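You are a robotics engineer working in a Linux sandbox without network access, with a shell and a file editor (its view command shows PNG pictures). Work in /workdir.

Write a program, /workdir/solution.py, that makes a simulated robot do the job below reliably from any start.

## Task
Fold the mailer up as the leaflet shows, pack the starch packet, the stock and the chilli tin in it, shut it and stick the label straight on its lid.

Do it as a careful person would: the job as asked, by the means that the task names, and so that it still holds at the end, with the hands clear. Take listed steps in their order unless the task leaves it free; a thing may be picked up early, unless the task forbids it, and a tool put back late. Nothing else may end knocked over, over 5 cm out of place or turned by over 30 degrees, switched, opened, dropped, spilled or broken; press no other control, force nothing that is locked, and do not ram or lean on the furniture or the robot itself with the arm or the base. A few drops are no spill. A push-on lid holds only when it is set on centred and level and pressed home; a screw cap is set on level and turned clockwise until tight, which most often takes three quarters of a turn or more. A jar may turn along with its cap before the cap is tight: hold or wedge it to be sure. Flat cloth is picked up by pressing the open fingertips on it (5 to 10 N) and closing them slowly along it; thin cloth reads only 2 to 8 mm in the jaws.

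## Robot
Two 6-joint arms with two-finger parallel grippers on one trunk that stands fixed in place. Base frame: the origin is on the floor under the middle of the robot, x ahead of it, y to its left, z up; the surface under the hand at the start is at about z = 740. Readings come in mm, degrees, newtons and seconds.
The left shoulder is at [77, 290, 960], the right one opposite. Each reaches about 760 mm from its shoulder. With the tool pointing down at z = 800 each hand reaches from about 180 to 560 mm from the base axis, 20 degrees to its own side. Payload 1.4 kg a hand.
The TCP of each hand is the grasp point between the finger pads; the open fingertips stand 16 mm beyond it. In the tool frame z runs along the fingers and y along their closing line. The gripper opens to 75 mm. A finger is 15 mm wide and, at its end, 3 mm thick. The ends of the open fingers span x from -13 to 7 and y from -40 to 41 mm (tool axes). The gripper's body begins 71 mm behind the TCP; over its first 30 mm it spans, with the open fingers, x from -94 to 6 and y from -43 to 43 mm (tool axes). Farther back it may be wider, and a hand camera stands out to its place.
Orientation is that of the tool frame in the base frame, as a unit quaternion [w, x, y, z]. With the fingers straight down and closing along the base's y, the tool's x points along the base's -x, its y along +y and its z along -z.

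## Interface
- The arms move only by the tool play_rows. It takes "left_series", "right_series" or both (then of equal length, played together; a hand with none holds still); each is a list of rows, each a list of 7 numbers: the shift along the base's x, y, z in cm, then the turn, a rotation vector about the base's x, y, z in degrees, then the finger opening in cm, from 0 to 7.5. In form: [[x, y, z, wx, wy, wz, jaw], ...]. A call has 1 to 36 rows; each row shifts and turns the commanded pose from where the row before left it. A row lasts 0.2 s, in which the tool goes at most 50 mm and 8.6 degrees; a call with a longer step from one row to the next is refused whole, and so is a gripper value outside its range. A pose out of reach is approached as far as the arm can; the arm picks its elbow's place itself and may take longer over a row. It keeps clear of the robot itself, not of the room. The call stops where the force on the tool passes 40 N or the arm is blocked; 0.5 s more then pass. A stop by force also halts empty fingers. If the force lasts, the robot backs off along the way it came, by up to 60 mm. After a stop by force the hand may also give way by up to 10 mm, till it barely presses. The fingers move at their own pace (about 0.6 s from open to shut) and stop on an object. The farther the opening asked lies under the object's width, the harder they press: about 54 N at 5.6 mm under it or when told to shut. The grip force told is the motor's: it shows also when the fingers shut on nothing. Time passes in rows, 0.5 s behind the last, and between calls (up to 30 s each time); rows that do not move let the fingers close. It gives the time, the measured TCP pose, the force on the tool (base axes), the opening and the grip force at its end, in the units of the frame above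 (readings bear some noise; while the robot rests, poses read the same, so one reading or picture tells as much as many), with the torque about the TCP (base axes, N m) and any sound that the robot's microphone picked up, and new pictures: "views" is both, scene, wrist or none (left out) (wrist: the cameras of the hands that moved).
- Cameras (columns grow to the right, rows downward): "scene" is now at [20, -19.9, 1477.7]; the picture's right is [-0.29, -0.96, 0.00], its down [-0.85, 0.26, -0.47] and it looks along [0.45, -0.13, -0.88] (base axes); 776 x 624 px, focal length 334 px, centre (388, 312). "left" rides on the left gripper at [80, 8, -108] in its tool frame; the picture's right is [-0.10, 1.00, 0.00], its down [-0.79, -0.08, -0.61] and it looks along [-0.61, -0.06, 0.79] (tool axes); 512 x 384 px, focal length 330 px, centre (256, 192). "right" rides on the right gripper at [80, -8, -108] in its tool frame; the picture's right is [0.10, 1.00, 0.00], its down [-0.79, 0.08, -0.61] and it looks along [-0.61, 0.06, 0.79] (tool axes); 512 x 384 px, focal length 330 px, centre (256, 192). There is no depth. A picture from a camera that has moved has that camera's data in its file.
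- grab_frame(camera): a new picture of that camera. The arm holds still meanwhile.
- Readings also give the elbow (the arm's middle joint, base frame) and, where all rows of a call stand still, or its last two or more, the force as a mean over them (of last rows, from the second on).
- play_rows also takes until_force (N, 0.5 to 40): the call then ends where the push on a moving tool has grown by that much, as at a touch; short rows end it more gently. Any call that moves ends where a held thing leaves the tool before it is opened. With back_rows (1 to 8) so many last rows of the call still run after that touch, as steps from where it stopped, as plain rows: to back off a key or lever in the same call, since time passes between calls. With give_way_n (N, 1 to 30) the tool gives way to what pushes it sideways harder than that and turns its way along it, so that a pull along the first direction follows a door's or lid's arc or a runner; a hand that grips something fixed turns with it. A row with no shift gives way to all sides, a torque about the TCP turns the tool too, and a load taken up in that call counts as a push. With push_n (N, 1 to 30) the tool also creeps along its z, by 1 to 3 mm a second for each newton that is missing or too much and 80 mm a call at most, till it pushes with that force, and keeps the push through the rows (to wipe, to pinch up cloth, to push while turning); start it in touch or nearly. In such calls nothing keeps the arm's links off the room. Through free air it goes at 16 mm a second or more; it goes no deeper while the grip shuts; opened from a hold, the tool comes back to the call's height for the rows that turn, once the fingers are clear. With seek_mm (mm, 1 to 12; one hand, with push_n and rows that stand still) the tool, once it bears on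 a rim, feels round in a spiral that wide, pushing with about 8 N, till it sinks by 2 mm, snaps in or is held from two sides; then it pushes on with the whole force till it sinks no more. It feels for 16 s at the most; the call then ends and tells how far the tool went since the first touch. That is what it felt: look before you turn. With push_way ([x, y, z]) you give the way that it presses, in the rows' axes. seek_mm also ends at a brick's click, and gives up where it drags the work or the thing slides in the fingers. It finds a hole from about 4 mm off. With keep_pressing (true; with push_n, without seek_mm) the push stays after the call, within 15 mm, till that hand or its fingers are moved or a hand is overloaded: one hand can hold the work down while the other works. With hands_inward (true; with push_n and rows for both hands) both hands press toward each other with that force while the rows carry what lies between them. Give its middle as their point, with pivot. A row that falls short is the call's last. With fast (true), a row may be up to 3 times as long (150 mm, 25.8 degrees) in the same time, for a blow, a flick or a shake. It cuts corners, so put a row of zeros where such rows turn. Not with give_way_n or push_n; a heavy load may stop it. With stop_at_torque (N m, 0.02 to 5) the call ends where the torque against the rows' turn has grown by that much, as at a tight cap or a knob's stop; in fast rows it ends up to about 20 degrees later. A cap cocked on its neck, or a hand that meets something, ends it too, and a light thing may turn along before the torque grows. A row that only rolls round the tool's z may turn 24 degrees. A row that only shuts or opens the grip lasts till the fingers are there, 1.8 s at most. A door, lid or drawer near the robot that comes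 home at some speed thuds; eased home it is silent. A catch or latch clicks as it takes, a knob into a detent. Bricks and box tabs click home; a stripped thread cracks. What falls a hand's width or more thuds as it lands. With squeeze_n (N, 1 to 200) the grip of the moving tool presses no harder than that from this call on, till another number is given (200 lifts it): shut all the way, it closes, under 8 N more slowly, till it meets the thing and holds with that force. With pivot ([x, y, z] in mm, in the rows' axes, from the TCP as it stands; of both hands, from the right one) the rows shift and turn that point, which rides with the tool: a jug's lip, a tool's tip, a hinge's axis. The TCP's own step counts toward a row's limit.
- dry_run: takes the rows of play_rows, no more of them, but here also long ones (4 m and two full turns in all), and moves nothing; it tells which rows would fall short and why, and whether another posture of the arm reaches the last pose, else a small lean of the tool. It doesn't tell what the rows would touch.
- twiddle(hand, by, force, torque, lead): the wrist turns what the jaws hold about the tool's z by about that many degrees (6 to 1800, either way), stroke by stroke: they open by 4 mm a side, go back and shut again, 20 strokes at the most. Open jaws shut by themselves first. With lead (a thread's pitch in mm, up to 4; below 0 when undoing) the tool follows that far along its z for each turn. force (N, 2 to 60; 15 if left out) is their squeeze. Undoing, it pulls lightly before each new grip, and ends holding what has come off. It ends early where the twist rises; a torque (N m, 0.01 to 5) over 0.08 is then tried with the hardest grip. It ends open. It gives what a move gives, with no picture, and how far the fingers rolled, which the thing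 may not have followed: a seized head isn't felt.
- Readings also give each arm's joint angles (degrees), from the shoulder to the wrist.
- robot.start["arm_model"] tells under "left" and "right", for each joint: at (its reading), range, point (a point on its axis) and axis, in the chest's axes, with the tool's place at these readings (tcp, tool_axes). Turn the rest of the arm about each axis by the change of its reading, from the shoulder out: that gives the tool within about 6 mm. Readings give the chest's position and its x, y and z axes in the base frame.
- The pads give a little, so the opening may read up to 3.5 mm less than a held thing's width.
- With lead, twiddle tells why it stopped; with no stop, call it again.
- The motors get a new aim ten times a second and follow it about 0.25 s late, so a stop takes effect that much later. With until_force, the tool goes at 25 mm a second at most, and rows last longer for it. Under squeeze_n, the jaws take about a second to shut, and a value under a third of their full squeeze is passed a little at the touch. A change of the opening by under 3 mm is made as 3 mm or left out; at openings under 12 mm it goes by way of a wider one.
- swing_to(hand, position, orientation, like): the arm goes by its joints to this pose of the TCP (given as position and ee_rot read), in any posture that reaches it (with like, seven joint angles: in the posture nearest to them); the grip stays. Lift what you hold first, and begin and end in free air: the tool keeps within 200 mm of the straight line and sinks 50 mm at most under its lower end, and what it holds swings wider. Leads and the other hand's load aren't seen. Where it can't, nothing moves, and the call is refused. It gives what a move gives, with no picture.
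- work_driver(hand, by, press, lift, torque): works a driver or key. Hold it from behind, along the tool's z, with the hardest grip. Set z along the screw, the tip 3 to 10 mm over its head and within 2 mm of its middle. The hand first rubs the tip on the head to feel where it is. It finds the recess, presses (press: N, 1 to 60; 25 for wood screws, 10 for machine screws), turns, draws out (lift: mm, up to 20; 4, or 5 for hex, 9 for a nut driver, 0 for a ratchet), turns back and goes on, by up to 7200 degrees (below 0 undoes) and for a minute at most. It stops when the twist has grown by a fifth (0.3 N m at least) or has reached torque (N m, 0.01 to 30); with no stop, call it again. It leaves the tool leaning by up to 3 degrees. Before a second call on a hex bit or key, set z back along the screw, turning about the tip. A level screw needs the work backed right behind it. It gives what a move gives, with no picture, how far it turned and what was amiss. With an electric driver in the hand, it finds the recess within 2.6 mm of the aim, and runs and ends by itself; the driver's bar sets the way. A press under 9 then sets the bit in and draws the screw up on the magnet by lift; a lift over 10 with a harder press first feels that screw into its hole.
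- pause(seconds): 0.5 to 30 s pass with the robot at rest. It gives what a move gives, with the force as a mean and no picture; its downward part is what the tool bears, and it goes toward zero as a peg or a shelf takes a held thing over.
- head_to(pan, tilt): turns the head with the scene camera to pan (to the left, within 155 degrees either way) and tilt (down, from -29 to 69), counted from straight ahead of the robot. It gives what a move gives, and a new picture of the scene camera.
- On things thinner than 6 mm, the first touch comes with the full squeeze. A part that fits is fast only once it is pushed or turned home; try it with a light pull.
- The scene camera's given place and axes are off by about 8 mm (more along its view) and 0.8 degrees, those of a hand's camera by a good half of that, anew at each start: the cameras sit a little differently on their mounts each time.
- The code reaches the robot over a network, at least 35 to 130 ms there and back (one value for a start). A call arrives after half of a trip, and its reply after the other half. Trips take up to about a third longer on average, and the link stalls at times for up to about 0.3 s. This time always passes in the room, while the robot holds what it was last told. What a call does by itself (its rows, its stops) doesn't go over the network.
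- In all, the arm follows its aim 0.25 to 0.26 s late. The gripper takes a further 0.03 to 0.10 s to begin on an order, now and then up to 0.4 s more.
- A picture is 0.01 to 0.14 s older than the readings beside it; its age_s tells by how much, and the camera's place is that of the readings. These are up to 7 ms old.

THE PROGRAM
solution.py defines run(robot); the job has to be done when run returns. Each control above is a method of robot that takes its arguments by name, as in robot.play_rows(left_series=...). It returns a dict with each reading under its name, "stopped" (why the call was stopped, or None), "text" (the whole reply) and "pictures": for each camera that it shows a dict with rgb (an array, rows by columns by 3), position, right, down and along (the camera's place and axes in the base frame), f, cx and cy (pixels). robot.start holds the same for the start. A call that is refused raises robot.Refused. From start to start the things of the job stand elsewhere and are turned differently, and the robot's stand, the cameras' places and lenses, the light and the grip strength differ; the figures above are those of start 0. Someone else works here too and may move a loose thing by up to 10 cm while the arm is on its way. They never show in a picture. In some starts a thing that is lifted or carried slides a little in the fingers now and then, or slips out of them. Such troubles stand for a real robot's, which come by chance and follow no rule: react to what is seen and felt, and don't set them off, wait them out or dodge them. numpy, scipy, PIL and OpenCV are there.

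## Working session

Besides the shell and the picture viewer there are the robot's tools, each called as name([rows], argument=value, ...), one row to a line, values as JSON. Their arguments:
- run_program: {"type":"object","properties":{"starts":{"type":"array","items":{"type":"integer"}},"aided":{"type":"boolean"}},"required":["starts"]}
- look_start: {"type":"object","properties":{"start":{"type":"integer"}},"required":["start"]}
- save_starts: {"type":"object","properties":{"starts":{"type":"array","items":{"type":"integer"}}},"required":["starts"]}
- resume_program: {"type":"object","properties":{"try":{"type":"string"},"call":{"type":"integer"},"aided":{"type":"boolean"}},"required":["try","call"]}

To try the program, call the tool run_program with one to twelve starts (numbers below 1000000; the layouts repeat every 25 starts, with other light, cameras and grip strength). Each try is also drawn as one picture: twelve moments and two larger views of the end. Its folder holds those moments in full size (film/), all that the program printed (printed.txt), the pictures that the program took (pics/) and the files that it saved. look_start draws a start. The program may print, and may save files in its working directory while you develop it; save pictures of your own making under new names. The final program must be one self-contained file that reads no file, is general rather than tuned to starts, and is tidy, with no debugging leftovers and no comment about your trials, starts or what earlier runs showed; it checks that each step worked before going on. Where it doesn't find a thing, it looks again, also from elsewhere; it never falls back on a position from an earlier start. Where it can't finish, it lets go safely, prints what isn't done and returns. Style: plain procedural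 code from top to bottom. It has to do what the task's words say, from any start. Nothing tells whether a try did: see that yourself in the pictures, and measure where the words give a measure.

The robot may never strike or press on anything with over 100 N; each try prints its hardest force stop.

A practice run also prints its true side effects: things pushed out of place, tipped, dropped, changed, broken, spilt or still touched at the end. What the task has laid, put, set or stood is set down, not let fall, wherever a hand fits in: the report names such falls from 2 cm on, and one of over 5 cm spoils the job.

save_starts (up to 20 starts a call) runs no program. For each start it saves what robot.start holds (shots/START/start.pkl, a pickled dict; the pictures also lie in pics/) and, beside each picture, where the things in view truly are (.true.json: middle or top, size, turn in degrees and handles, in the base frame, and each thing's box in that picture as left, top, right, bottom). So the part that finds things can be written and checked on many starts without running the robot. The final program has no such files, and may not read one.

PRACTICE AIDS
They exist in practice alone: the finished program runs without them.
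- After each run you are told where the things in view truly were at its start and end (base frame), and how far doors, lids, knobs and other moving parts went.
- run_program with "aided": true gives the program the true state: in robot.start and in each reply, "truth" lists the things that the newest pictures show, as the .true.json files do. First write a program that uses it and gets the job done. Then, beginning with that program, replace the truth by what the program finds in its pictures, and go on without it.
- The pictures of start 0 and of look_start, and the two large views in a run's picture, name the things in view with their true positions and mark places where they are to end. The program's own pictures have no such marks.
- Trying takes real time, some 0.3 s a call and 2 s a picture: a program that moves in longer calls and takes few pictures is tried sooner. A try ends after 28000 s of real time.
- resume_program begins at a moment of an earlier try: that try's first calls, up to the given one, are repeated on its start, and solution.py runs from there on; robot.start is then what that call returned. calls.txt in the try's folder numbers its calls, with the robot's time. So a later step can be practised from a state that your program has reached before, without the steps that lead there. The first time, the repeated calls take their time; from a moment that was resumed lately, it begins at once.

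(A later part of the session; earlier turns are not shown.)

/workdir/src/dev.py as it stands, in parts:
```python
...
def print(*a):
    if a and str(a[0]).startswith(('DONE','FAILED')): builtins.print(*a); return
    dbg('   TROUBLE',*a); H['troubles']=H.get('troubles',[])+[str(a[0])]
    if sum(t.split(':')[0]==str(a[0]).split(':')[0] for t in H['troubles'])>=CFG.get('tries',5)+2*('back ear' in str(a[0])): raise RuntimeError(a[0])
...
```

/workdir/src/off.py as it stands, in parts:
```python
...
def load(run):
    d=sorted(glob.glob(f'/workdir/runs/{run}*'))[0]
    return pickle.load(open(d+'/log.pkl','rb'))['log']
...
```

```bash
cd /workdir && cat src/p6.py src/p7.py src/p9.py
```

```text
# ---------------------------------------------------------------- side walls

def side_panels(side):
    return [(name, side) for name in ('outer', 'top', 'inner')]


def hold_back_wall():
    """The right hand stands the back wall upright by its ear; the left one hands it over."""
    if RIGHT in S['holds'] and angle('back') > 70:
        return
    if RIGHT not in S['holds']:
        hold_by_side_panel(RIGHT)
    move({LEFT: rise(LEFT, 170)})
    pinch(LEFT, back_ear_aim(LEFT, angle('back'), 15), 65)
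    release(RIGHT)
    tilt_back_wall(LEFT, 54 - angle('back'))
    pinch(RIGHT, back_ear_aim(RIGHT, 54, 6), 65)
    carry(HANDS, roomy_place(420, 0, np.arange(-6, 7, 3), rear=215))
    let_go(LEFT)
    move({LEFT: rise(LEFT, 170) + [park(LEFT)]})
    tilt_back_wall(RIGHT, 43)
    hold(RIGHT, 15)
    look({'back': (90, 4), 'lid': (-1, 2)})
    require(holds_card(RIGHT) and angle('back') > 70, 'the back wall does not come upright')


def lid_frame(lean=None):
    """The mailer's frame, turned about the lid's crease by as much as the lid leans forward from upright."""
    (origin, axes), (c, s) = mailer_frame(), cos_sin(angle('back'))
    R = axes @ spin(1, 90 - angle('back') - angle('lid') if lean is None else -lean)
    return origin + axes @ [61.5 + 73 * c, 0, 1.5 + 73 * s] - R @ [61.5, 0, 74.5], R


def ease_lid():
    """Pushes the lid back a little, so that the inner walls pass its wings."""
    def aim(u, force=0):
        return pose(LEFT, [u, -5, 238], tool(0, 66, -20), 0, 0, [force, 0, 0], lid_frame(0))

    move({LEFT: [pose(LEFT, [-20, 150, 238], tool(0, 45), 0), aim(20)]}, free=True)
    move({LEFT: [aim(55), aim(80, 2), aim(128, 2), aim(128, 2), aim(70)]}, 10)
    move({LEFT: [aim(20), pose(LEFT, [-20, 150, 238], tool(0, 45), 0)]})
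    look({'lid': (-11, 6), 'back': (90, 2)}, shift=8)


def hold_wall(side, point, R, thickness):
    """Pinches an upright wall from above."""
    def aim(z, jaw):
        return pose(side, [*point, z], R, jaw)

    move({side: rise(side, 170) + [aim(170, 44), aim(110, 44)]}, free=True)
    move({side: [aim(42, 44)] + [aim(42, 0)] * 4}, 15, squeeze_n=200)
    require(0.4 * thickness < opening(side) < thickness + 7, 'the fingers missed a wall')
    hold(side, 12)


def hold_side_wall(side):
    hold_wall(side, [-10, 109.5], tool(0, 22), 9)


def fork(side, v, z, lean, jaw, push=NO_PUSH):
    """Open jaws leaning in from the side, the inner fingertip at (v, z)."""
    return pose(side, [20, v, z], spin(0, -lean) @ tool(0, 36), jaw, -1, push)


def side_wall_aim(side, tilt, outer, inner, lean, jaw, force, r=52, gap=2):
    """The fork behind the inner wall; inner is that wall's angle to the base, and the box is tilted on its far edge."""
    point = np.array([0, 226, 1.5]) + spin(0, outer) @ [0, 73, 0] + spin(0, min(inner, outer + 85)) @ [0, 7, 0] + spin(0, inner) @ [0, r, -gap]
    _, v, z = spin(0, tilt) @ point
    return fork(side, v - 113, z, lean, jaw, force * spin(0, inner + tilt)[:, 2])


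def lift_side_panel(side):
    """The holding hand tilts the box, and the other gets under the side panel and bends it up."""
    held = S['holds'][-side]

    def tilted(tilt):
        return swung(held, [0, -side * 113, 0], [side * tilt * 1.05, 0, 0], 15 - tilt / 4)

    move({-side: [tilted(tilt) for tilt in (0, 10, 20, 30)]}, 8)
    move({side: rise(side, 170) + [fork(side, 290, 210, 40, 64), fork(side, 285, 150, 60, 64)]}, free=True)
    stages = np.array([(30, 0, 0, 60, 64, 0, 40, 30), (30, 8, 14, 60, 64, 0.5, 36, 2), (15, 30, 46, 58, 64, 1, 33, 2), (0, 55, 73, 55, 64, 1, 30, 2)])
    move({side: [side_wall_aim(side, *stages[0])]}, 15)
    stages = np.concatenate([np.linspace(a, b, 7)[1:] for a, b in zip(stages, stages[1:])])
    move({side: [side_wall_aim(side, *stage) for stage in stages], -side: [tilted(stage[0]) for stage in stages]}, 20, rest=1)


def crease_left_side():
    """Bends the left side up beforehand, since the back wall's ear is too pliant to tilt the box by."""
    if LEFT not in S['holds']:
        hold_by_side_panel(LEFT)
    release(RIGHT)
    hold_wall(RIGHT, [-65, 70], tool(-90, 4), 2)
    release(LEFT)
    lift_side_panel(LEFT)
    move({LEFT: [side_wall_aim(LEFT, 0, *stage) for stage in ((72, 92, 55, 64, 1.5, 24), (83, 105, 55, 64, 3.5, 22))]}, 8, rest=1)
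    move({LEFT: [side_wall_aim(LEFT, 0, *stage) for stage in ((62, 76, 55, 50, 0, 28), (44, 55, 55, 36, 0, 36, 14))] + [fork(LEFT, 270, 115, 50, 36), fork(LEFT, 265, 180, 30, 50)]}, 14)
    look({('outer', LEFT): (42, 8), ('top', LEFT): (5, 4), ('inner', LEFT): (5, 5)}, {('outer', LEFT): (5, 10)}, shift=10)
    require(angle(('outer', LEFT)) > 28, 'the left side does not stay up')


def roll_side_wall(side):
    """Rolls the side panel up, over and down inside; one that has sprung back part of the way is taken from above."""
    def aims(*stages):
        return [side_wall_aim(side, 0, *stage) for stage in stages]

    outer, bend = angle(('outer', side)), angle(('top', side)) + angle(('inner', side))
    if outer > 35 and bend > 70:
        move({side: rise(side, 170) + [fork(side, 150, 170, 36, 72), fork(side, 150, 110, 36, 72)]}, free=True)
        move({side: [fork(side, 140, 96, 36, 72), fork(side, 90, 96, 36, 72), fork(side, 62, 96, 36, 72, [0, -2, 0]), fork(side, 60, 72, 15, 64, [0, -2, -2])]}, 6)
    else:
        if outer < 28:
            lift_side_panel(side)
        else:
            move({side: rise(side, 170) + [fork(side, 275, 180, 30, 40), fork(side, 275, 115, 52, 40)]}, free=True)
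            move({side: aims((outer, outer + bend, 55, 40, 0, 36, 18), (outer, outer + bend, 55, 46, 0, 34), (58, max(outer + bend, 74), 55, 64, 0.5, 30))}, 12)
        move({side: aims((72, 92, 55, 64, 1.5, 24), (88, 112, 55, 64, 4, 20))}, 8)
        keep_up(side)
        move({side: aims((90, 135, 50, 64, 6, 18), (90, 160, 36, 62, 6, 18), (90, 180, 14, 60, 5.5, 24))}, 6)
        keep_up(side)
        move({side: aims((90, 200, 0, 56, 4, 40))}, 4)
    move({side: aims((90, 220, 0, 52, 3, 52), (90, 232, 0, 50, 2, 62))}, 4)
    keep_up(side)


def latch_side_wall(side):
    """The palm flattens the wall's top, the jaws bring the tabs over their slots, and as they ease the palm presses them home."""
    def aim(jaw, down, z=13):
        return pose(side, [26, 110 - max(0, jaw - 17) * 0.45, z], tool(0, 40), jaw, 0, [down / 12, -1.5 * (jaw > 17), -down])

    S['clicks'] = 0
    for gap in (9, 9.1, 8.6, 9.2, 8.3, 9):
        try:
            move({side: [aim(50, 0, 22), aim(50, 0)]}, 5)
            move({side: [aim(50, 25)] * 3 + [aim(jaw, 24) for jaw in (44, 38, 34, 34)]}, 12, contact=PALM)
            move({side: [aim(28, 0, 20)] + [aim(0, 0, 20)] * 5 + [aim(0, 23)]}, 15, contact=PALM, squeeze_n=200)
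            for squeeze in (10, 6, 3):
                if not S['clicks']:
                    move({side: [aim(0, 24)] * 3}, contact=PALM, squeeze_n=squeeze)
            if not S['clicks']:
                move({side: [aim(0, 0, 20)] + [aim(14, 0, 20)] * 3 + [aim(gap, 0, 20)] * 4 + [aim(gap, 25)] * 4}, 12, contact=PALM, squeeze_n=200)
            move({side: [aim(15, 24)] * 4 + [aim(16, 0, 16)]}, 20, contact=PALM)
        except Trouble:
            hold_on()
        if S['clicks']:
            S['locked'].add(side)
            break
    let_go(side, 40, 70)


def fold_side_wall(side):
    outer, top, inner = side_panels(side)
    if side not in S['locked']:
        if side == LEFT:
            if angle(outer) < 28:
                crease_left_side()
            hold_back_wall()
            if angle('lid') > -5:
                ease_lid()
        elif LEFT not in S['holds']:
            hold_side_wall(LEFT)
            carry([LEFT], roomy_place(410, 65, [0], rear=90, left=125))  # leaves the right forearm room beside the table
            hold(LEFT, 12)
            look()
        roll_side_wall(side)
        latch_side_wall(side)
        move({side: rise(side, 170)})
    look({outer: (90, 3), top: (90, 3), inner: (90, 3), ('front ear', side): (90, 1), ('outer', -side): (10, 8) if side == LEFT else (90, 2)},
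         {outer: (55, 20), top: (45, 20), inner: (65, 20)})
    if angle(outer) < 80:
        S['locked'].discard(side)
    require(side in S['locked'], 'a side wall does not lock')
    if LEFT in S['holds']:
        carry([LEFT], roomy_place(368, 0, [0], rear=80, left=185, right=185))
    release(-side)
    look({'back': (88, 10), 'front': (89, 4)})
    require(angle('back') > 80, 'the back wall falls back')


# ---------------------------------------------------------------- goods

def block(length, width, height):
    return np.array([[u * length / 2, v * width / 2, z] for u in (-1, 1) for v in (-1, 1) for z in (0, height)])


def disc(diameter, height):
    return np.array([[c * diameter / 2, s * diameter / 2, z] for c, s in zip(*cos_sin(np.arange(0, 360, 15))) for z in (0, height)])


# colour: rows of weights for the logarithms of red, green and blue; shapes: its corners in each way of lying; yaw and lean:
# of the hand in the mailer; v: where it is set down and slid to, so that the row of goods leaves room for the lid's wings
GOODS = {'starch packet': dict(colour=[(-2, 0, 2), (0, -4, 4)], shapes=[block(100, 52, 20), block(100, 20, 52)], yaw=0, lean=26, v=(-46, -46)),
         'stock': dict(colour=[(-3.7, 3.7, 0), (0, 3.7, -3.7)], shapes=[block(85, 50, 20), block(85, 20, 50)], yaw=0, lean=26, v=(19, 3)),
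         'chilli tin': dict(colour=[(1.25, -1.6, 0.35)], shapes=[disc(54, 20)], yaw=-90, lean=10, v=(65, 50))}
WAYS = np.array(cos_sin(np.arange(0, 360, 15)))


def coloured(view, name, level=0.55, fringe=0.55):
    """Where a thing's colour reaches the level, with the fringe round it."""
    logs = cv2.log(cv2.GaussianBlur(view['rgb'], (3, 3), 0).astype(np.float32) + 8) - np.float32([0.5, 0, -0.5]) * np.float32(S['warm'][view['camera']] - 0.42)
    strength = (logs @ np.float32(GOODS[name]['colour']).T).min(2)
    count, labels = cv2.connectedComponents((strength > fringe).astype(np.uint8))
    mask = (np.bincount(labels[strength > level], minlength=count) > (40 if view['camera'] else 4))[labels].astype(np.uint8)
    return cv2.morphologyEx(mask, cv2.MORPH_CLOSE, np.ones((41, 41) if view['camera'] else (7, 7), np.uint8))  # bridges print and glare


def patches(mask):
    outlines = cv2.findContours(cv2.morphologyEx(mask, cv2.MORPH_CLOSE, np.ones((3, 3), np.uint8)), cv2.RETR_EXTERNAL, cv2.CHAIN_APPROX_SIMPLE)[0]
    return [outline[:, 0] for outline in outlines if cv2.contourArea(outline) > 60]


def goods_patches(view, name):
    return [pixels for fringe in (0.55, 0.3, 0.13) for pixels in patches(coloured(view, name, 0.55, fringe))]


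def flattened(view, picture, frame, length, width):
    """What a picture shows on a rectangle of a plane, in 1 mm cells; rows run along the frame's x."""
    cells = np.moveaxis(np.mgrid[:length, :width, :1][..., 0], 0, -1) - [(length - 1) / 2, (width - 1) / 2, 0]
    return cv2.remap(picture, project(view, frame[0] + cells @ frame[1].T).astype(np.float32), None, cv2.INTER_LINEAR)


def footprint(view, pixels, z):
    """Middle, heading of the longer side, length and width of the rectangle round these pixels, taken to lie at height z."""
    rays = np.c_[(pixels - view['centre']) / view['f'], np.ones(len(pixels))] @ view['axes'].T
    points = view['position'] + rays * (z - view['position'][2]) / np.minimum(rays[:, 2:], -0.01)
    middle, size, heading = cv2.minAreaRect(points[:, :2].astype(np.float32))
    return np.array([*middle, z]), (heading + 90 * (size[0] > size[1])) % 180 - 90, max(size), min(size)


def fit_outline(view, pixels, corners, frame, spread):
    """Moves a convex thing until its outline is that of the pixels. Returns the misfit in pixels, and its frame."""
    reach, limits = (pixels @ WAYS).max(0) + 0.5, np.subtract(view['rgb'].shape[1::-1], 1)

    def moved(x):
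        return frame[0] + frame[1] @ (x * spread)[:3], frame[1] @ turn((x * spread)[3:])

    def misses(x):
        origin, axes = moved(x)
        outline = project(view, origin + corners @ axes.T)
        seen = np.clip(outline, 0, limits)
        return np.r_[(seen @ WAYS).max(0) - reach, np.abs(outline - seen).max() / 2, 2 * x]

    fit = least_squares(misses, np.zeros(6), loss='soft_l1', max_nfev=25)
    return np.abs(fit.fun[:-6]).mean(), moved(fit.x)


def find_goods(name):
    """Frame and corners of a thing that lies on the tray or the table, or None."""
    shapes, found = GOODS[name]['shapes'], []
    for view in fresh_views():
        for pixels in goods_patches(view, name):
            middle, heading, _, _ = footprint(view, pixels, TABLE + 18)
            if 180 < middle[0] < 720 and -350 < middle[1] < 680:
                for corners in shapes:
                    misfit, frame = fit_outline(view, pixels, corners, (middle - 14 * UP, spin(2, heading)), [60, 60, 0.1, 0.05, 0.05, 30 if view['camera'] else 0.05])
                    found.append((misfit / 5.5 + 0.3 * (corners is not shapes[0]), frame, corners))
    misfit, *thing = min(found, key=lambda entry: entry[0], default=[np.inf])
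    return thing if misfit < 1 else None


def still_there(name, thing):
    """Whether the hand's camera shows the thing within the outline that it had."""
    view, ((origin, axes), corners) = plain_view(LEFT), thing
    outline = cv2.convexHull(project(view, origin + corners @ axes.T).astype(np.float32))[:, 0]
    return any(((pixels @ WAYS).max(0) - (outline @ WAYS).max(0)).max() < 25 and cv2.contourArea(pixels) > 0.3 * cv2.contourArea(outline)
               for pixels in goods_patches(view, name))


def is_packed(name):
    """Whether the newest pictures show the thing's colour inside the mailer."""
    origin, axes = mailer_frame()
    return any(flattened(view, coloured(view, name, 0.9, 0.9), (origin + 23 * UP, axes), 116, 204).sum() > 350 for view in fresh_views())


def seek(side, find):
    """Looks for a thing with the hand out of the head's way, and then from other places."""
    for x, y, yaw in ((240, 395, 0), (330, 330, 60), (440, 370, -70), (300, 280, 0)):
        move({side: rise(side, 200) + [pose(side, [x, y, 240], tool(yaw), 72, frame=frame_at([0, 0, 0]))]}, free=True, views='both')
        thing = find()
        if thing:
            return thing
    raise Trouble('the thing is not to be seen')


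def close_in(side, find, lookout):
    """Finds a thing and looks again from its lookout, until it lies where it was last seen."""
    thing = seek(side, find)
    for _ in range(5):
        aim = lookout(thing)
        move({side: rise(side, 110) + [raised(aim, 40), aim]}, free=True, views='wrist')
        thing = find()
        if not thing:
            thing = seek(side, find)
        elif np.linalg.norm(lookout(thing)[0] - aim[0]) < 25 and np.linalg.norm(turn_of(lookout(thing)[1] @ aim[1].T)) < 20:
            return thing
    raise Trouble('the thing does not keep its place')


def goods_grip(thing, lean):
    """Of the grips across a thing, the nearest that keeps the arm off its limits and the camera off the robot's stand."""
    def ease(aim):
        room = min(min(leeway(LEFT, stage), (stage[0] + stage[1] @ [80, 0, -108])[0] - 205) for stage in (aim, backed(aim, 85)))
        return min(room, 15) - np.linalg.norm(turn_of(aim[1] @ S['aim'][LEFT][1].T)) / 14

    (origin, axes), corners = thing
    turns = (axes, spin(2, 180) @ axes) if len(corners) == 8 else [spin(2, heading) for heading in range(-90, 91, 30)]
    return max((([*origin[:2], TABLE + 8] - R @ tool(0, lean) @ TIP, R @ tool(0, lean), 72, NO_PUSH) for R in turns), key=ease)


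def in_hand(name, corners):
    """How far a held thing lies from its place between the fingertips, in the mailer's axes."""
    view, (p, R), axes = plain_view(LEFT), measured(LEFT), mailer_frame()[1]
    expected = p + R @ TIP - 4 * UP, axes @ spin(2, GOODS[name]['yaw'])
    fits = [fit_outline(view, pixels, corners, expected, [15, 2, 4, 3, 15, 3]) for pixels in goods_patches(view, name)]
    misfit, (centre, _) = min(fits, key=lambda fit: fit[0], default=(np.inf, expected))
    return np.clip(axes.T @ (centre - expected[0]) * (misfit < 8), [-10, -12, -10], [14, 12, 2])


def pack(name):
    """The left hand sets a thing down in the mailer and slides it up to the one before."""
    yaw, lean, (first, last) = (GOODS[name][key] for key in ('yaw', 'lean', 'v'))

    def aim(u, v, z, jaw=0, push=NO_PUSH):
        return pose(LEFT, [u, v, z] - offset, tool(yaw, lean, yaw), jaw, 0, push)

    def check_grip():
        require(abs(opening(LEFT) - width) < 7, f'the {name} is not in the fingers')

    if is_packed(name):
        return
    offset = np.zeros(3)
    move({LEFT: rise(LEFT) + [pose(LEFT, [-35, 290, 150], tool(0, 15), 72)]})
    thing = close_in(LEFT, lambda: find_goods(name), lambda thing: backed(goods_grip(thing, lean), 85))
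    grip, width = goods_grip(thing, lean), np.ptp(thing[1][:, 1])
    move({LEFT: [backed(grip, 40), backed(grip, 24)]}, 15, rest=1, views='wrist')
    require(still_there(name, thing), f'the {name} has been moved')
    move({LEFT: [grip]}, 7, rest=1)
    keep_up(LEFT, 10)
    move({LEFT: [backed(grip, 0, 0)] * 6}, squeeze_n=25)
    check_grip()
    try:
        move({LEFT: [raised(S['aim'][LEFT], 30)]}, 10)
        check_grip()
        move({LEFT: [raised(S['aim'][LEFT], 20), aim(-35, 290, 75), aim(-35, 240, 103), aim(-30, first, 103)]}, 25, free=True, views='both')
        check_grip()
        observe()
        offset = in_hand(name, thing[1])
        move({LEFT: [aim(0, first, 103), aim(0, first, 32)]}, 14)
        move({LEFT: [aim(0, first, 7)]}, 5, rest=1)
        require(tip_error(LEFT)[2] < 30, f'the {name} does not go down into the mailer')
    except Trouble:
        if abs(opening(LEFT) - width) < 7:
            move({LEFT: rise(LEFT, 125) + [aim(-35, 240, 110), raised(backed(grip, 0, 0), 60)]}, 25, free=True)
            move({LEFT: [backed(grip, 0, 0)] * 3 + [grip] * 4}, 7)
        raise
    move({LEFT: [aim(8, last, 8, 0, unit([8, last - first, 0]))]}, 4, rest=2)
    move({LEFT: [aim(8, last, 7, 0, -2 * UP)] * 2 + [aim(8, last + 2, 7, width + 7)] * 4 + [aim(5, last + 2, 50, width + 7)]}, 10)
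    move({LEFT: [aim(0, last + 2, 100, width + 7), aim(-40, last / 2, 135, 60), aim(-40, 215, 160, 60)]}, 25)
    look()
    require(is_packed(name), f'the {name} is not in the mailer')


# ---------------------------------------------------------------- the job

def both(name):
    return [(name, side) for side in HANDS]


# what is to be done, the step that does it, and the creases that may have moved when it goes wrong
STEPS = [('find the blank', survey, []),
         ('lay the blank straight', align_blank, []),
         ('fold the left back ear', lambda: fold_back_ear(LEFT), both('back ear')),
         ('fold the right back ear', lambda: fold_back_ear(RIGHT), both('back ear')),
         ('raise the back wall', raise_back_wall, ['back']),
         ('raise the front wall', raise_front_wall, ['front', 'back']),
         ('fold the front ears', fold_front_ears, both('front ear')),
         ('fold the left side wall', lambda: fold_side_wall(LEFT), ['back'] + side_panels(LEFT)),
         ('fold the right side wall', lambda: fold_side_wall(RIGHT), side_panels(RIGHT)),
         ('pack the starch packet', lambda: pack('starch packet'), ['lid']),
         ('pack the stock', lambda: pack('stock'), ['lid']),
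         ('pack the chilli tin', lambda: pack('chilli tin'), ['lid']),
         ('fold the wings', fold_right_wing, ['lid'] + both('wing')),
         ('bend the tuck flap', bend_tuck, ['tuck']),
         ('shut the lid', shut_lid, ['lid', 'tuck']),
         ('turn the mailer', turn_mailer, []),
         ('stick the label on', stick_label, [])]


def recover(loose):
    """Frees the working hand, makes the other one hold the mailer again, and looks at what has become of it."""
    for side in HANDS:
        held = S['holds'].get(side)
        if held and (held[2] > 0 or opening(side) > 0.8):
            continue
        withdraw(side)
    hold_on()
    if angle('back') > 22 and angle(('outer', LEFT)) < 70 and not S['holds']:
        hold_by_side_panel(RIGHT)  # until a side wall locks, the lid's weight tips the blank back
    if 'room' in S:
        look({panel: (angle(panel), 8) for panel in loose}, {panel: (45, 28) for panel in loose}, shift=15)


def attempt(name, step, loose):
    for S['tries'] in range(5):
        try:
            if S['tries']:
                recover(loose)
            step()
            return True
        except (Trouble, S['robot'].Refused) as trouble:
            print(f'{name}: {trouble}')
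    return False


def begin(robot):
    S.update(robot=robot, reply=robot.start, command={}, aim={}, lead={}, warm={}, holds={}, locked=set(), label=None, clicks=0, errors=np.zeros((3, 12)),
             mailer=np.zeros(VIEWS), random=np.random.default_rng(0))
    for side in HANDS:
        rebase(side, opening(side))


def run(robot):
    begin(robot)
    for number, step in enumerate(STEPS):
        if not attempt(*step):
            for side in HANDS:
                withdraw(side)
            print('Not done:', ', '.join(name for name, *_ in STEPS[number:]))
            return
    print('The mailer is folded, packed, shut and labelled.')
```

```bash
cd /workdir && cat src/p8.py src/dev.py src/off.py src/build.py src/o.sh
```

```text
# ---------------------------------------------------------------- lid

def bend_wing(side):
    """Pinches a wing and rolls it forward, which breaks its stiff crease."""
    def aim(a, jaw=0):
        c, s = cos_sin(a)
        return pose(side, [61.5 - 34 * s, 102 + 34 * c, 138], spin(2, a) @ tool(-90, 55, -90), jaw, frame=lid_frame())

    wing, now = ('wing', side), angle(('wing', side))
    if now > 25:
        return
    move({side: rise(side, 170) + [pose(side, [0, 290, 190], tool(-40, 35, -90), 44), backed(aim(now, 44), 90), backed(aim(now, 44), 60)]}, free=True)
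    move({side: [aim(now, 44)] + [aim(now)] * 4}, 14, squeeze_n=200)
    require(holds_card(side), 'the fingers missed a wing')
    move({side: [aim(a) for a in np.linspace(now, 90, 7)]}, 10, rest=2)
    move({side: [aim(a) for a in (70, 50)]}, 12)
    let_go(side, 44, 75)
    move({side: [raised(S['aim'][side], 25)]}, free=True, views='both')
    observe({wing: (42, 10), 'lid': (angle('lid'), 4)}, {wing: (5, 10), 'lid': (angle('lid'), 4)})
    require(angle(wing) > 25, 'a wing does not bend')


def wing_tool(side):
    """The left hand keeps its camera on top, so that its fingers stay below the tuck flap."""
    return tool(90 * side, 60, -90)


def wing_aim(side, a, jaw, force=0, gap=3, r=42):
    """Jaws from the side; the front finger is outside a wing at angle a, the other one behind the lid."""
    c, s = cos_sin(a)
    return pose(side, [61.5 - r * s + gap * c, 102 + r * c + gap * s, 138], wing_tool(side), jaw, side, [-force * c, -force * s, 0], lid_frame())


def squeeze_wing(side):
    """Sweeps a wing in and squeezes it flat against the lid, so that it springs back to a little past square."""
    bend_wing(side)
    now = min(angle(('wing', side)), 95)
    start = wing_aim(side, now, 60, 0, 24)
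    move({side: rise(side, 170) + [pose(side, [0, 300, 180], tool(15 * side, 35, -90), 60)] * (side == LEFT) + [backed(start, 120), backed(start, 65)]}, free=True)
    move({side: [start, wing_aim(side, now, 60, 0, 10)]}, 12)
    stages = [(45, 60, 1.5), (70, 60, 2), (90, 60, 2.5), (110, 56, 3), (130, 46, 3)]
    move({side: [wing_aim(side, *stage) for stage in stages if stage[0] > now]}, 7)
    keep_up(side)
    shut = pose(side, [58.5, 64, 138], wing_tool(side), 0, frame=lid_frame())
    move({side: [wing_aim(side, 150, 34, 2), wing_aim(side, 165, 22, 1)] + [shut] * 5}, 7, squeeze_n=200)
    require(3.5 < opening(side) < 12, 'the fingers missed a wing')
    S['mailer'][slot(('wing', side))] = 172


def hold_lid():
    """The left hand takes the lid by its folded wing, while the right one holds the mailer."""
    if LEFT in S['holds']:
        return
    if RIGHT not in S['holds']:
        hold_side_wall(RIGHT)
    carry([RIGHT], roomy_place(368, 0, [0], rear=65, left=116, right=116))
    hold(RIGHT, 12)
    look()
    squeeze_wing(LEFT)
    let_go(RIGHT, 40, 70)
    S['holds'] = {LEFT: S['aim'][LEFT]}
    move({RIGHT: rise(RIGHT)})
    look({'lid': (angle('lid'), 4)})


def fold_right_wing():
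    def aim(u, v, z, jaw):
        return pose(RIGHT, [u, v, z], wing_tool(RIGHT), jaw, 1, frame=lid_frame())

    hold_lid()
    squeeze_wing(RIGHT)
    S['reply'] = S['robot'].pause(seconds=2)
    move({RIGHT: [aim(65, 64, 138, jaw) for jaw in (14, 28, 42, 56, 70, 70)] + [aim(70, 110, 163, 72), aim(70, 210, 188, 72)]}, 14)
    look({('wing', RIGHT): (96, 8)}, {('wing', RIGHT): (40, 25)})
    require(angle(('wing', RIGHT)) > 88, 'the right wing does not stay in')


def bend_tuck():
    """Pinches the tuck flap and rolls it forward, which breaks its stiff crease."""
    def aim(a, jaw=0):
        c, s = cos_sin(a)
        return pose(RIGHT, [61.5 - 28 * s, 55, 194.5 + 28 * c], spin(1, -a) @ tool(-90, 45, -90), jaw, frame=lid_frame())

    hold_lid()
    now = angle('tuck')
    move({RIGHT: [pose(RIGHT, [30, 220, 260], tool(-45, 45, -90), 50), backed(aim(now, 50), 100)]}, free=True)
    move({RIGHT: [aim(now, 50)] + [aim(now)] * 4}, 14, squeeze_n=200)
    require(holds_card(RIGHT), 'the fingers missed the tuck flap')
    move({RIGHT: [aim(a) for a in np.linspace(now, 86, 7)]}, 8)
    move({RIGHT: [aim(a) for a in (75, 60, 48)]}, 12)
    let_go(RIGHT, 44, 80)
    move({RIGHT: [backed(S['aim'][RIGHT], 30)]}, free=True, views='both')
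    observe({'tuck': (42, 10)}, {'tuck': (5, 10)})
    require(angle('tuck') > 28, 'the tuck flap does not bend')


def gape():
    return 180 - angle('back') - angle('lid')


def tuck_aim(a, forward, jaw, force=0, gap=2, r=43):
    """The lower finger on the tuck flap, which is bent by a."""
    (lid_c, lid_s), (c, s) = cos_sin(gape()), cos_sin(a + 90 - gape())
    point = [61.5 - 120 * lid_c - r * s + gap * c, 40, 74.5 + 120 * lid_s + r * c + gap * s]
    return pose(RIGHT, point, spin(1, -forward) @ tool(-90, 30, -90), jaw, -1, [-force * c, 0, -force * s])


def corner_aim(a, r=45):
    """Jaws round the lid's front edge: one finger holds the tuck flap in, the other lies on the lid."""
    aim = tuck_aim(a, a / 2 - gape(), 2 * r * cos_sin(90 - a / 2)[1] + 3, r=r)
    return (*aim[:3], mailer_frame()[1] @ spin(1, gape() - a / 2) @ [0, 0, -2.5])


def lid_aim(gape, forward, jaw, force=0, gap=1.5):
    """The upper finger on the lid, near its front edge."""
    c, s = cos_sin(gape)
    return pose(RIGHT, [61.5 - 90 * c + gap * s, 40, 74.5 + 90 * s + gap * c], spin(1, -forward) @ tool(-90, 30, -90), jaw, 1, [-force * s, 0, -force * c])


def fold_tuck_under():
    """The left hand leans the lid forward and bears against the right one, which bends the tuck flap under it and grips both."""
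    def push(aims, speed, tuck):
        move({RIGHT: aims, LEFT: [(*leaned[:3], leaned[3] - aim[3] * [1, 1, 0]) for aim in aims]}, speed, rest=1, views='both')
        observe({'lid': (angle('lid') + 1, 4), 'tuck': (tuck, 10)}, shift=10)

    held, now = S['aim'][LEFT], min(angle('tuck'), 70)
    move({LEFT: [swung(held, [61.5, 0, 74.5], [0, -a, 0], 6) for a in np.linspace(0, gape() - 47, 6)],
          RIGHT: [pose(RIGHT, [0, 200, 280], tool(-80, 35, -90), 70)]}, 9, views='both')
    observe({'lid': (43, 5)}, shift=10)
    leaned = S['holds'][LEFT] = S['aim'][LEFT]
    move({RIGHT: [tuck_aim(now, 10, 70, 0, 65), tuck_aim(now, 10, 70, 0, 35)]}, free=True)
    move({RIGHT: [tuck_aim(now, 10, 70)]}, 8)
    push([tuck_aim(a, np.interp(a, [50, 115], [10, 20]), np.interp(a, [90, 115], [70, 58]), np.interp(a, [45, 90], [0, 5])) for a in np.arange(now, 116, 7)], 7, 105)
    for a in (114, 120, 126, 132):
        push([corner_aim(a)] * 2, 5, 109)
        if angle('tuck') > 108:
            break
    require(angle('tuck') > 104, 'the tuck flap does not come under the lid')


def shut_lid():
    """The right hand takes lid and tuck flap down until the flap is inside the front wall, and then presses the lid home."""
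    hold_lid()
    fold_tuck_under()
    held = S['holds'].pop(LEFT)
    move({LEFT: [backed(held, far, jaw) for far, jaw in ((0, 10), (5, 24), (20, 36), (45, 44), (100, 44))]}, 10, views='both')
    observe({'lid': (angle('lid'), 5), 'tuck': (angle('tuck'), 6), ('wing', LEFT): (104, 5)}, shift=8)
    (p, R), jaw, start = measured(RIGHT), S['aim'][RIGHT][2], gape()
    move({RIGHT: [swung((p, R, jaw), [61.5, 0, 74.5], [0, -a, 0], 2.5) for a in np.linspace(0, start - 21, 6)]}, 5, rest=1)
    move({RIGHT: [lid_aim(20, 28, 50, 2), lid_aim(19, 10, 64, 2), lid_aim(18, 0, 72, 2)]}, 6, views='both')
    observe({'lid': (71, 6), 'tuck': (100, 4), ('wing', LEFT): (104, 3)}, {'lid': (62, 10), 'tuck': (65, 12), ('wing', LEFT): (104, 3)}, shift=8)
    require(angle('tuck') > 88, 'the tuck flap misses the mailer')
    move({RIGHT: [lid_aim(8, -5, 72, 3), lid_aim(0, -8, 72, 5)] + [lid_aim(0, -8, 72, 12)] * 8 + [lid_aim(0, -8, 72)]}, 4)
    move({RIGHT: [lid_aim(0, -8, 72, 0, 60)]}, 15)
    look({'lid': (90, 3), 'tuck': (90, 2)}, {'lid': (75, 8), 'tuck': (99, 3)})
    require(angle('lid') > 85, 'the lid does not stay shut')


# ---------------------------------------------------------------- label

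LABEL = block(95, 66, 0)
LID_TOP = 76.0


def white(view):
    """Where the picture is bright and neither card nor wood."""
    foreign, blue = foreign_mask(view['rgb'], S['warm'][view['camera']]), view['rgb'][..., 2]
    brightest = cv2.dilate(cv2.blur(blue, (3, 3)), np.ones((21, 21), np.uint8))
    return foreign * (blue > np.maximum(0.75 * np.median(blue[foreign == 0]), 0.64 * brightest)).astype(np.uint8)


def find_label(middle=(400, -400, TABLE + 75), extent=(440, 520)):
    """Middle and heading of a white rectangle of the label's size on a level area, or None."""
    for view in fresh_views()[::-1]:
        sheet = flattened(view, 255 * white(view), (middle, np.eye(3)), *extent) > 127
        sheet = cv2.morphologyEx(sheet.astype(np.uint8), cv2.MORPH_CLOSE, np.ones((5, 5), np.uint8))
        sheet = cv2.morphologyEx(cv2.fillPoly(sheet, patches(sheet), 1), cv2.MORPH_OPEN, cv2.getStructuringElement(cv2.MORPH_ELLIPSE, (15, 15)))
        for cells in patches(sheet):
            points = middle + np.c_[cells[:, ::-1] - np.subtract(extent, 1) / 2, np.zeros(len(cells))]
            centre, heading, length, width = footprint(view, project(view, points), middle[2])
            if abs(length - 94) < 9 and abs(width - 65) < 7 and cv2.contourArea(cells) > 0.8 * length * width:
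                return centre, heading
    return None


def turn_mailer():
    """Turns the shut mailer to the left, where the right wrist can lay the label along it."""
    goal = roomy_place(400, -5, [22], rear=65, left=116, right=116)
    for _ in range(5):
        start = place_of(S['mailer'])
        if (np.abs(start - goal) < [18, 25, 5]).all():
            return
        drag(np.array([start, (start + goal) / 2, goal]), [0, 92, LID_TOP + 1])
    raise Trouble('the mailer does not slide into place')


def take_label():
    """Pinches the end that stands out of the feeder, aslant where the elbow needs it, and peels the label off."""
    def aim(label, along, up, jaw, lean, slant=0):
        R = spin(2, label[1] + slant) @ tool(-90, lean)
        return label[0] + spin(2, label[1]) @ [along, 0, up] - R @ (TIP - [0, jaw / 2, 0]), R, jaw, NO_PUSH

    label = close_in(RIGHT, find_label, lambda label: aim(label, -92, 40, 72, 25))
    way = next((way for way in ((55, 0), (50, 0), (45, 0), (45, 8), (42, 14)) if leeway(RIGHT, aim(label, -45, 0, 0, *way)) > 4), (38, 14))
    c, s = cos_sin(way[0])
    depth = 5 + 12.5 * c / s
    jaw = (depth + 14) / s
    move({RIGHT: [aim(label, -80, 14, jaw, *way), aim(label, -66, -depth, jaw, *way)]}, 15, free=True)
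    move({RIGHT: [aim(label, -35, -depth, jaw, *way)]}, 8, rest=1)
    keep_up(RIGHT, 9)
    move({RIGHT: [aim(label, -35, 2 - share * depth, share * jaw, *way) for share in (0.8, 0.6, 0.4, 0, 0, 0, 0)]}, squeeze_n=200)
    S['label'] = np.array([[0, 1, 0], [0, 0, 1], [1, 0, 0]]) @ spin(2, -way[1])
    move({RIGHT: [aim(label, along, up, 0, *way) for along, up in ((-39, 20), (-43, 50), (-43, 110))]}, 7)


def held_label():
    """Frame of the label in the right hand, as the left hand's camera sees it, or None."""
    view, (p, R) = plain_view(LEFT), measured(RIGHT)
    axes = R @ S['label'] @ spin(1, 4)
    expected = p + R @ TIP + 36 * axes[:, 0], axes
    fits = [fit_outline(view, pixels, LABEL, expected, [6, 6, 4, 2, 6, 12]) for pixels in patches(white(view))]
    misfit, frame = min(fits, key=lambda fit: fit[0], default=(np.inf, None))
    return frame if misfit < 4 else None


def stick_label():
    """The right hand lays the label's far end on the lid and lowers the rest; the left one holds it, then presses it down all over."""
    def hover(u, v, z, slope):
        return pose(RIGHT, [u, v, z], MIRROR @ spin(1, slope) @ S['label'].T @ MIRROR, 0)

    def layer(slope):
        c, s = cos_sin(slope)
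        return origin + axes @ [49 - length * c, -15 + offset, LID_TOP - 3 + length * s] - R @ TIP, R, 0, NO_PUSH

    def presser(u, z, R, jaw, force=0):
        return pose(LEFT, [u, -15, LID_TOP + z], R, jaw, 0, -force * UP)

    if S['label'] is None:
        take_label()
    slope = next((slope for slope in (30, 35, 40) if leeway(RIGHT, hover(-50, 15, 84, slope)) > 6), 45) + 25 * abs(S['label'][0, 0])
    move({RIGHT: [hover(-20, 220, 190, 45), hover(-19, 15, 160, slope)], LEFT: [pose(LEFT, [35, 75, 200], tool(-90, 3, -90), 74)]}, 25, free=True, views='both')
    observe()
    label = held_label()
    if not label:
        S['label'] = None
        raise Trouble('the label is not in the fingers')
    (origin, axes), (p, R) = mailer_frame(), measured(RIGHT)
    skew = spin(2, -np.degrees(np.arctan2(*(axes.T @ label[1][:, 0])[1::-1])))
    span = axes.T @ skew @ (label[0] + 47.5 * label[1][:, 0] - p - R @ TIP)
    R, length, offset, slope = skew @ R, np.clip(np.hypot(span[0], span[2]), 78, 91), -span[1], np.degrees(np.arctan2(-span[2], span[0]))
    move({RIGHT: [raised(layer(slope), 14)]}, 12, free=True)
    move({RIGHT: [layer(a) for a in (slope, slope, 26, 16, 10, 6)]}, 5, rest=1)
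    sideways = tool(-90, 25, -90)
    move({LEFT: [presser(28, 55, sideways, 24), presser(28, 20, sideways, 24)]}, 20, free=True)
    move({LEFT: [presser(28, 0, sideways, 24), presser(28, 0, sideways, 24, 7)]}, 5, rest=1)
    laid, S['label'] = layer(6), None
    move({RIGHT: [(laid[0] + jaw / 2 * R[:, 1] * np.sign(R[2, 1]) - back * axes[:, 0], R, jaw, NO_PUSH)
                  for jaw, back in ((6, 0), (14, 0), (16, 0), (16, 0), (16, 12), (16, 40))]}, 4)
    move({RIGHT: rise(RIGHT, 160) + [park(RIGHT)], LEFT: [presser(28, 0, sideways, 24, 7)]})
    move({LEFT: [presser(28, 0, sideways, 24), presser(28, 25, sideways, 24), presser(20, 25, tool(0, 5), 48)]}, 15, free=True)
    for u in (8, -15, -38, 40):
        move({LEFT: [presser(u, z, tool(0, 5), 48, force) for z, force in ((16, 0), (0, 0), (0, 8), (0, 8), (0, 0), (16, 0))]}, 8)
    look()
    label = find_label(mailer_frame()[0] + LID_TOP * UP, (170, 260))
    require(label and abs(label[1] - S['mailer'][5]) < 7, 'the label does not lie straight on the lid')


# ======== dev harness
import os, sys, pickle, copy, glob, builtins, traceback, time
cv2.setNumThreads(1)
np.set_printoptions(precision=1, suppress=True, linewidth=220)
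H=dict(n=0,log=[],truth={},seen=[],gauge=None,last={})
TN={'front':'front wall','back':'back wall','lid':'lid','tuck':'tuck flap','outer':'outer wall','top':'wall top','inner':'inner wall','wing':'lid wing'}
def tname(k): return 'mailer '+(TN[k] if isinstance(k,str) else NAME[k[1]]+' '+TN.get(k[0],k[0])) if k!='base' else None
def short(k): return {'front':'FW','back':'BW','lid':'LID','tuck':'TK'}[k] if isinstance(k,str) else NAME[k[1]][0].upper()+{'front ear':'FE','back ear':'BE','outer':'O','top':'T','inner':'I','wing':'W'}[k[0]]
def dbg(*a):
    with open('dbg.txt','a') as f: builtins.print(*a,file=f)
def print(*a):
    if a and str(a[0]).startswith(('DONE','FAILED')): builtins.print(*a); return
    dbg('   TROUBLE',*a); H['troubles']=H.get('troubles',[])+[str(a[0])]
    if sum(t.split(':')[0]==str(a[0]).split(':')[0] for t in H['troubles'])>=CFG.get('tries',5)+2*('back ear' in str(a[0])): raise RuntimeError(a[0])
def snap(): return {k:(v if k=='room' else copy.deepcopy(v)) for k,v in S.items() if k not in('robot','reply')}
def to_gauge(p,yaw):
    t,e=H['gauge']; d=spin(2,e[2]-t[2])@[p[0]-t[0],p[1]-t[1],0]; return np.array([e[0]+d[0],e[1]+d[1],yaw+e[2]-t[2]])
def true_place():
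    m=H['truth']['mailer']; return to_gauge(m['centre'],m['yaw']+90)
def true_angles(): return {k:H['truth'][tname(k)]['now'] for k in M['keys'][1:] if tname(k) in H['truth']}
def status():
    s=''
    if not S['mailer'][0]: return s
    o,A=frame_at(true_place()) if H['gauge'] is not None else mailer_frame()
    for side in HANDS:
        p,R=measured(side); n=NAME[side]; t=A.T@(p+R@TIP-o); e=A.T@tip_error(side)
        q=f"{n[0].upper()}{t.round().astype(int)}e{e.round().astype(int)}F{np.round(S['reply'][n+'_wrist_force']).astype(int)}w{opening(side):.{int(opening(side)<12)}f}{'/%.0f'%S['reply'][n+'_finger_force'] if 5<opening(side)<12 else ''} "
        if side not in H['last'] or np.abs(np.r_[t,opening(side)]-H['last'][side]).max()>2.5 or n+'_series' in H['args']: s+=q; H['last'][side]=np.r_[t,opening(side)]
    if H['gauge'] is not None:
        m=H['truth']['mailer']; s+=f"M{(true_place()-place_of(S['mailer'])).round().astype(int)}"+(f"t{m['tilt']} " if m['tilt'] else ' ')
        for k,v in true_angles().items():
            if abs(v-H['last'].get(k,0))>(0.4 if k[0] in('top','inner','outer') and v>50 else 2.5): s+=f"{short(k)}={v:.{int(k[0] in('top','inner') and v>60)}f} "; H['last'][k]=v
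        for n in ('starch packet','stock','chilli tin','label'):
            if n in H['seen']:
                t=H['truth'][n]; g=to_gauge(t['centre'],t['yaw']+90); c=np.r_[A.T@(np.r_[g[:2],t['centre'][2]]-o),g[2]-true_place()[2],t['tilt']]
                w=np.r_[t['centre'],t['yaw'],t['tilt']]
                if np.abs(w-H['last'].setdefault(n,w)).max()>2: s+=f"{n[:3]}{c.round().astype(int)} "; H['last'][n]=w
    return ' '.join(s.replace('[ ','[').split()).replace('[ ','[')
class Wrap:
    def __init__(s,r): s.r=r; s.start=r.start; s.Refused=r.Refused
    def __getattr__(s,n):
        f=getattr(s.r,n)
        def g(**k):
            fr=[x for x in traceback.extract_stack()[:-1] if x.name not in('move','<lambda>','run','g','attempt')]; where='/'.join(x.name for x in fr[-2:] if x.filename==fr[-1].filename)+f':{fr[-1].lineno}'
            if n=='play_rows' and k.get('views')=='none' and any(w in where for w in CFG.get('pics',())): k['views']=CFG.get('pic_kind','wrist')
            r=f(**k); H['n']+=1; H['args']=k
            for t in r.get('truth',[]): H['truth'][t['name']]=t
            H['seen']=[t['name'] for t in r.get('truth',[])]
            H['log'].append({'n':H['n'],'r':dict(r),'call':n,'where':where,'aim':copy.deepcopy(S['aim'])}); S['reply']=r
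            dbg(f"#{H['n']} {where} {status()}")
            if r.get('stopped'): dbg("   STOPPED",r['stopped'])
            for key in r:
                if key not in('stopped','text','time','truth','pictures') and not key.startswith(('left_','right_','chest','head','stop')) and 'joints allow' not in key: dbg("   >>",key,r[key])
            return r
        return g
marks=[]
def mark(name): marks.append(dict(step=name,time=S['reply']['time'],S=snap(),H=copy.deepcopy({k:H[k] for k in('n','truth','gauge')})))
real_move=move
def move(*a,**k):
    if not marks or marks[-1]['time']!=S['reply']['time']: mark(marks[-1]['step'] if marks else '')
    return real_move(*a,**k)
real_observe=observe
def observe(*a,**k):
    before=snap(); t0=time.process_time(); q=real_observe(*a,**k); e=H['log'][-1]; e['observe']=dict(S=before,a=a,k=k,x=S['mailer'].copy())
    qq=supported_share([edge_view(v) for v in fresh_views()],np.r_[S['mailer'],np.zeros(6*len(fresh_views()))])
    if H['gauge'] is None: dbg(f'   see q={qq:.2f}',place_of(S['mailer'])); return q
    d=place_of(S['mailer'])-true_place(); T=true_angles(); bad={k:angle(k)-v for k,v in T.items() if abs(angle(k)-v)>5 and tname(k) in H['seen']}
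    e['observe'].update(place=true_place(),angles={k:v for k,v in T.items() if tname(k) in H['seen']},tilt=H['truth']['mailer']['tilt'])
    wrong=(np.abs(d)>[6,6,2.5]).any() or any(abs(v)>12 for v in bad.values())
    dbg(f"   {'VISION BAD' if wrong else 'see'} q={qq:.2f} at {place_of(S['mailer']).round()} err{d} "+' '.join(f'{short(k)}{v:+.0f}' for k,v in bad.items())+f' {time.process_time()-t0:.1f}s')
    if wrong and CFG.get('override',True):
        S['mailer'][[0,1,5]]=true_place()
        for k in bad: S['mailer'][slot(k)]=T[k]
    return q
def run(robot):
    w=Wrap(robot); begin(w); first=0
    for t in robot.start.get('truth',[]): H['truth'][t['name']]=t
    if robot.start['time']>0:
        start=os.getcwd().split('_start')[-1]; found=None
        for f in sorted(glob.glob(f'/workdir/runs/*_start{start}/marks.pkl'),reverse=True):
            found=found or next((m for m in pickle.load(open(f,'rb'))[::-1] if abs(m['time']-robot.start['time'])<.06),None)
        S.update(found['S']); H.update(found['H']); first=([n for n,*_ in STEPS]+['end']).index(CFG.get('first',found['step'])); w.start=robot.start
        for k,v in found['S'].items(): S[k]=v
    result='DONE'; name=''
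    try:
        if 'pre' in CFG: name='pre'; dbg('=== pre'); exec(CFG['pre'],globals())
        for name,step,loose in STEPS[first:]:
            mark(name)
            if name==CFG.get('until'): break
            dbg(f"=== {name}: call {H['n']} t={S['reply']['time']}"); require(attempt(name,step,loose),'gave up')
            if name=='find the blank' and 'mailer' in H['truth']:
                m=H['truth']['mailer']; H['gauge']=np.array([*m['centre'][:2],m['yaw']+90]),place_of(S['mailer']); dbg('   gauge',H['gauge'][1]-H['gauge'][0],S['errors'][1],S['errors'][2])
        mark(name if name==CFG.get('until') else 'end')
    except Exception as e:
        result=f'FAILED {name}: {e!r}'; dbg(traceback.format_exc() if not isinstance(e,(Trouble,RuntimeError)) else '')
        try: w.play_rows(left_series=[[0]*6+[S['aim'][1][2]/10]],right_series=[[0]*6+[S['aim'][-1][2]/10]],views='both')
        except Exception: pass
    finally:
        dbg('RESULT',result); print(result)
        pickle.dump({'log':H['log'],'gauge':H['gauge'],'S':snap()},open('log.pkl','wb')); pickle.dump(marks,open('marks.pkl','wb'))
"""offline helpers: exec the parts into this module"""
import os; os.environ['OMP_NUM_THREADS']='1'
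import sys,glob,pickle,time
for f in sorted(glob.glob('/workdir/src/p[0-9]*.py')): exec(compile(open(f).read(),f,'exec'))
cv2.setNumThreads(1)
np.set_printoptions(precision=1,suppress=True,linewidth=200)
def load(run):
    d=sorted(glob.glob(f'/workdir/runs/{run}*'))[0]
    return pickle.load(open(d+'/log.pkl','rb'))['log']
def write(im,f='/workdir/pics/m.png'): cv2.imwrite(f,np.ascontiguousarray(im[...,::-1]) if im.ndim==3 else im)
def grid(ims,cols):
    h=max(i.shape[0] for i in ims); w=max(i.shape[1] for i in ims); G=np.zeros((h*((len(ims)+cols-1)//cols),w*cols,3),np.uint8)
    for k,i in enumerate(ims):
        if i.ndim==2: i=np.dstack([i]*3)
        G[h*(k//cols):h*(k//cols)+i.shape[0],w*(k%cols):w*(k%cols)+i.shape[1]]=i
    return G
def overlay(views,x,scale=2,text=''):
    ims=[]
    for v,e in zip(views,model_edges(views,x)):
        k=scale if v['camera'] else scale*1.2
        im=cv2.resize(v['rgb'],None,fx=k,fy=k,interpolation=cv2.INTER_CUBIC); im=(255*(im/255.)**.7).astype(np.uint8)
        sc=lookup(v['fine'],e['bins'],e['pixels'])
        for p,n,s in zip(e['pixels'],e['normals'],sc):
            c=(0,255,0) if s>.05 else (90,90,255) if s==0 else (255,0,0); d=np.array([-n[1],n[0]])*1.2; q=(p+.5)*k-.5
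            cv2.line(im,tuple(((q-d)*16).astype(int)),tuple(((q+d)*16).astype(int)),c,1,cv2.LINE_AA,4)
        if not v['camera'] and len(e['pixels']):
            c=np.clip(((e['pixels'].min(0)+e['pixels'].max(0))/2*k-[128*scale,96*scale]).astype(int),0,None); im=im[c[1]:c[1]+int(192*scale),c[0]:c[0]+int(256*scale)]
        else: im=im[::-1,::-1]
        im=np.ascontiguousarray(im); cv2.putText(im,text+NAME[v['camera']][0],(2,12),0,.45,(255,255,0),1); ims.append(im)
    return ims
import sys,glob
s=''.join(open(f).read() for f in sorted(glob.glob('/workdir/src/p[0-9]*.py')))
args=['pre='+repr(open('/tmp/pre.py').read()) if a=='pre' else a for a in sys.argv[1:]]
if args!=['final']: s+=open('/workdir/src/dev.py').read()+'CFG=dict('+','.join(args)+')\n'
open('/workdir/solution.py','w').write(s); compile(s,'solution.py','exec'); print(len(s.splitlines()),'lines')
#!/bin/bash
# o.sh RUN [start] [from-step pattern] : summary or detail
cd /workdir/runs; r=${1:-$(ls | tail -1 | cut -c1-3)}
if [ -z "$2" ]; then for d in ${r}_*; do echo "## $d $(grep RESULT $d/dbg.txt | cut -c1-170)"; grep -E "${G:-TROUBLE|BAD|>>|Error}" $d/dbg.txt | grep -v 'heard' | cut -c1-${W:-150} | head -${N:-6}; done
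else sed -n "/=== .*${3}/,\$p" ${r}_start$2/dbg.txt | cut -c1-${W:-200} | head -${N:-70}; fi
```

```bash
cd /workdir && ls /tmp/*.py /tmp/*.pkl -t | head -20; cat /tmp/g4.py; python3 - <<'E'
import pickle
d=pickle.load(open('/tmp/sights.pkl','rb'))
print(len(d)); e=d[0]; print({k:(type(v), len(v) if hasattr(v,'__len__') else v) for k,v in e.items()}); print(e['run'],e['truth'],e['head'],e['est']); print(e['sights'][0].keys(), e['sights'][0]['view'].keys()); print([x['run'] for x in d])
E
```

```text
/tmp/sights.pkl
/tmp/c2.py
/tmp/c1.py
/tmp/g4.py
/tmp/g3.py
/tmp/g2.py
/tmp/lat3.py
/tmp/lat2.py
/tmp/pre.py
/tmp/t6.py
/tmp/t5.py
/tmp/t4.py
/tmp/h1.py
/tmp/gset.pkl
/tmp/gset.py
/tmp/t3.py
/tmp/lay.py
/tmp/lat.py
/tmp/t2.py
/tmp/t1.py
import sys; sys.path.insert(0,'/workdir/src')
from off import *
G=pickle.load(open('/tmp/gset.pkl','rb')); ims=[]; last=''
for o in G:
    if not o['step'].startswith('pack') or 'close_in' not in o['where'] or 'seek' in o['where']: continue
    name=o['step'][9:]; S.update(reply=o['r'],errors=o['errors'],warm=o['warm'])
    if last!=o['run']: print(o['run'],o['errors'][1]); last=o['run']
    if o['run'][-3:]=='119' and o['n']>217: continue
    t,e=o['gauge']; p=o['T'][name]['centre']; c=np.r_[e[:2]+(spin(2,e[2]-t[2])@[p[0]-t[0],p[1]-t[1],0])[:2],744]
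    v=plain_view(LEFT); p,R=measured(LEFT); h=np.degrees(np.arctan2(R[1,2],R[0,2])); A=spin(2,h); s=''
    for zs in (.1,25):
        F=[]
        for px in goods_patches(v,name):
            m,hh,l,w=footprint(v,px,TABLE+18)
            F.append(fit_outline(v,px,GOODS[name]['shapes'][0],(m-14*UP,spin(2,hh)),[60,60,zs,.05,.05,30]))
        if F:
            f=min(F,key=lambda f:f[0]); s+=f' | {f[0]:.1f} {A.T@(f[1][0]-c)}'
    print('  ',o['n'],name[:3],f'h={h:.0f}',v['joints'].round(),s)
36
{'run': (<class 'str'>, 12), 'sights': (<class 'list'>, 13), 'tips': (<class 'dict'>, 2), 'truth': (<class 'numpy.ndarray'>, 3), 'head': (<class 'numpy.ndarray'>, 3), 'est': (<class 'numpy.ndarray'>, 3), 'errors': (<class 'numpy.ndarray'>, 3), 'miss': (<class 'list'>, 0)}
080_start100 [ 338. -129.   18.] [ 333.90156125 -121.88735792   17.71542807] [ 337.22251333 -127.24458315   17.95965783]
dict_keys(['view', 'axes', 'pivot', 'arm', 'weights']) dict_keys(['camera', 'rgb', 'f', 'centre', 'told', 'joints', 'position', 'axes', 'pivot'])
['080_start100', '080_start101', '080_start103', '080_start105', '080_start108', '080_start111', '080_start112', '080_start113', '080_start116', '080_start120', '080_start121', '080_start123', '082_start100', '082_start101', '082_start103', '082_start105', '082_start108', '082_start111', '082_start112', '082_start113', '082_start116', '082_start120', '082_start121', '082_start123', '083_start100', '083_start102', '083_start104', '083_start105', '083_start109', '083_start112', '083_start113', '083_start114', '083_start116', '083_start119', '083_start121', '083_start124']
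```

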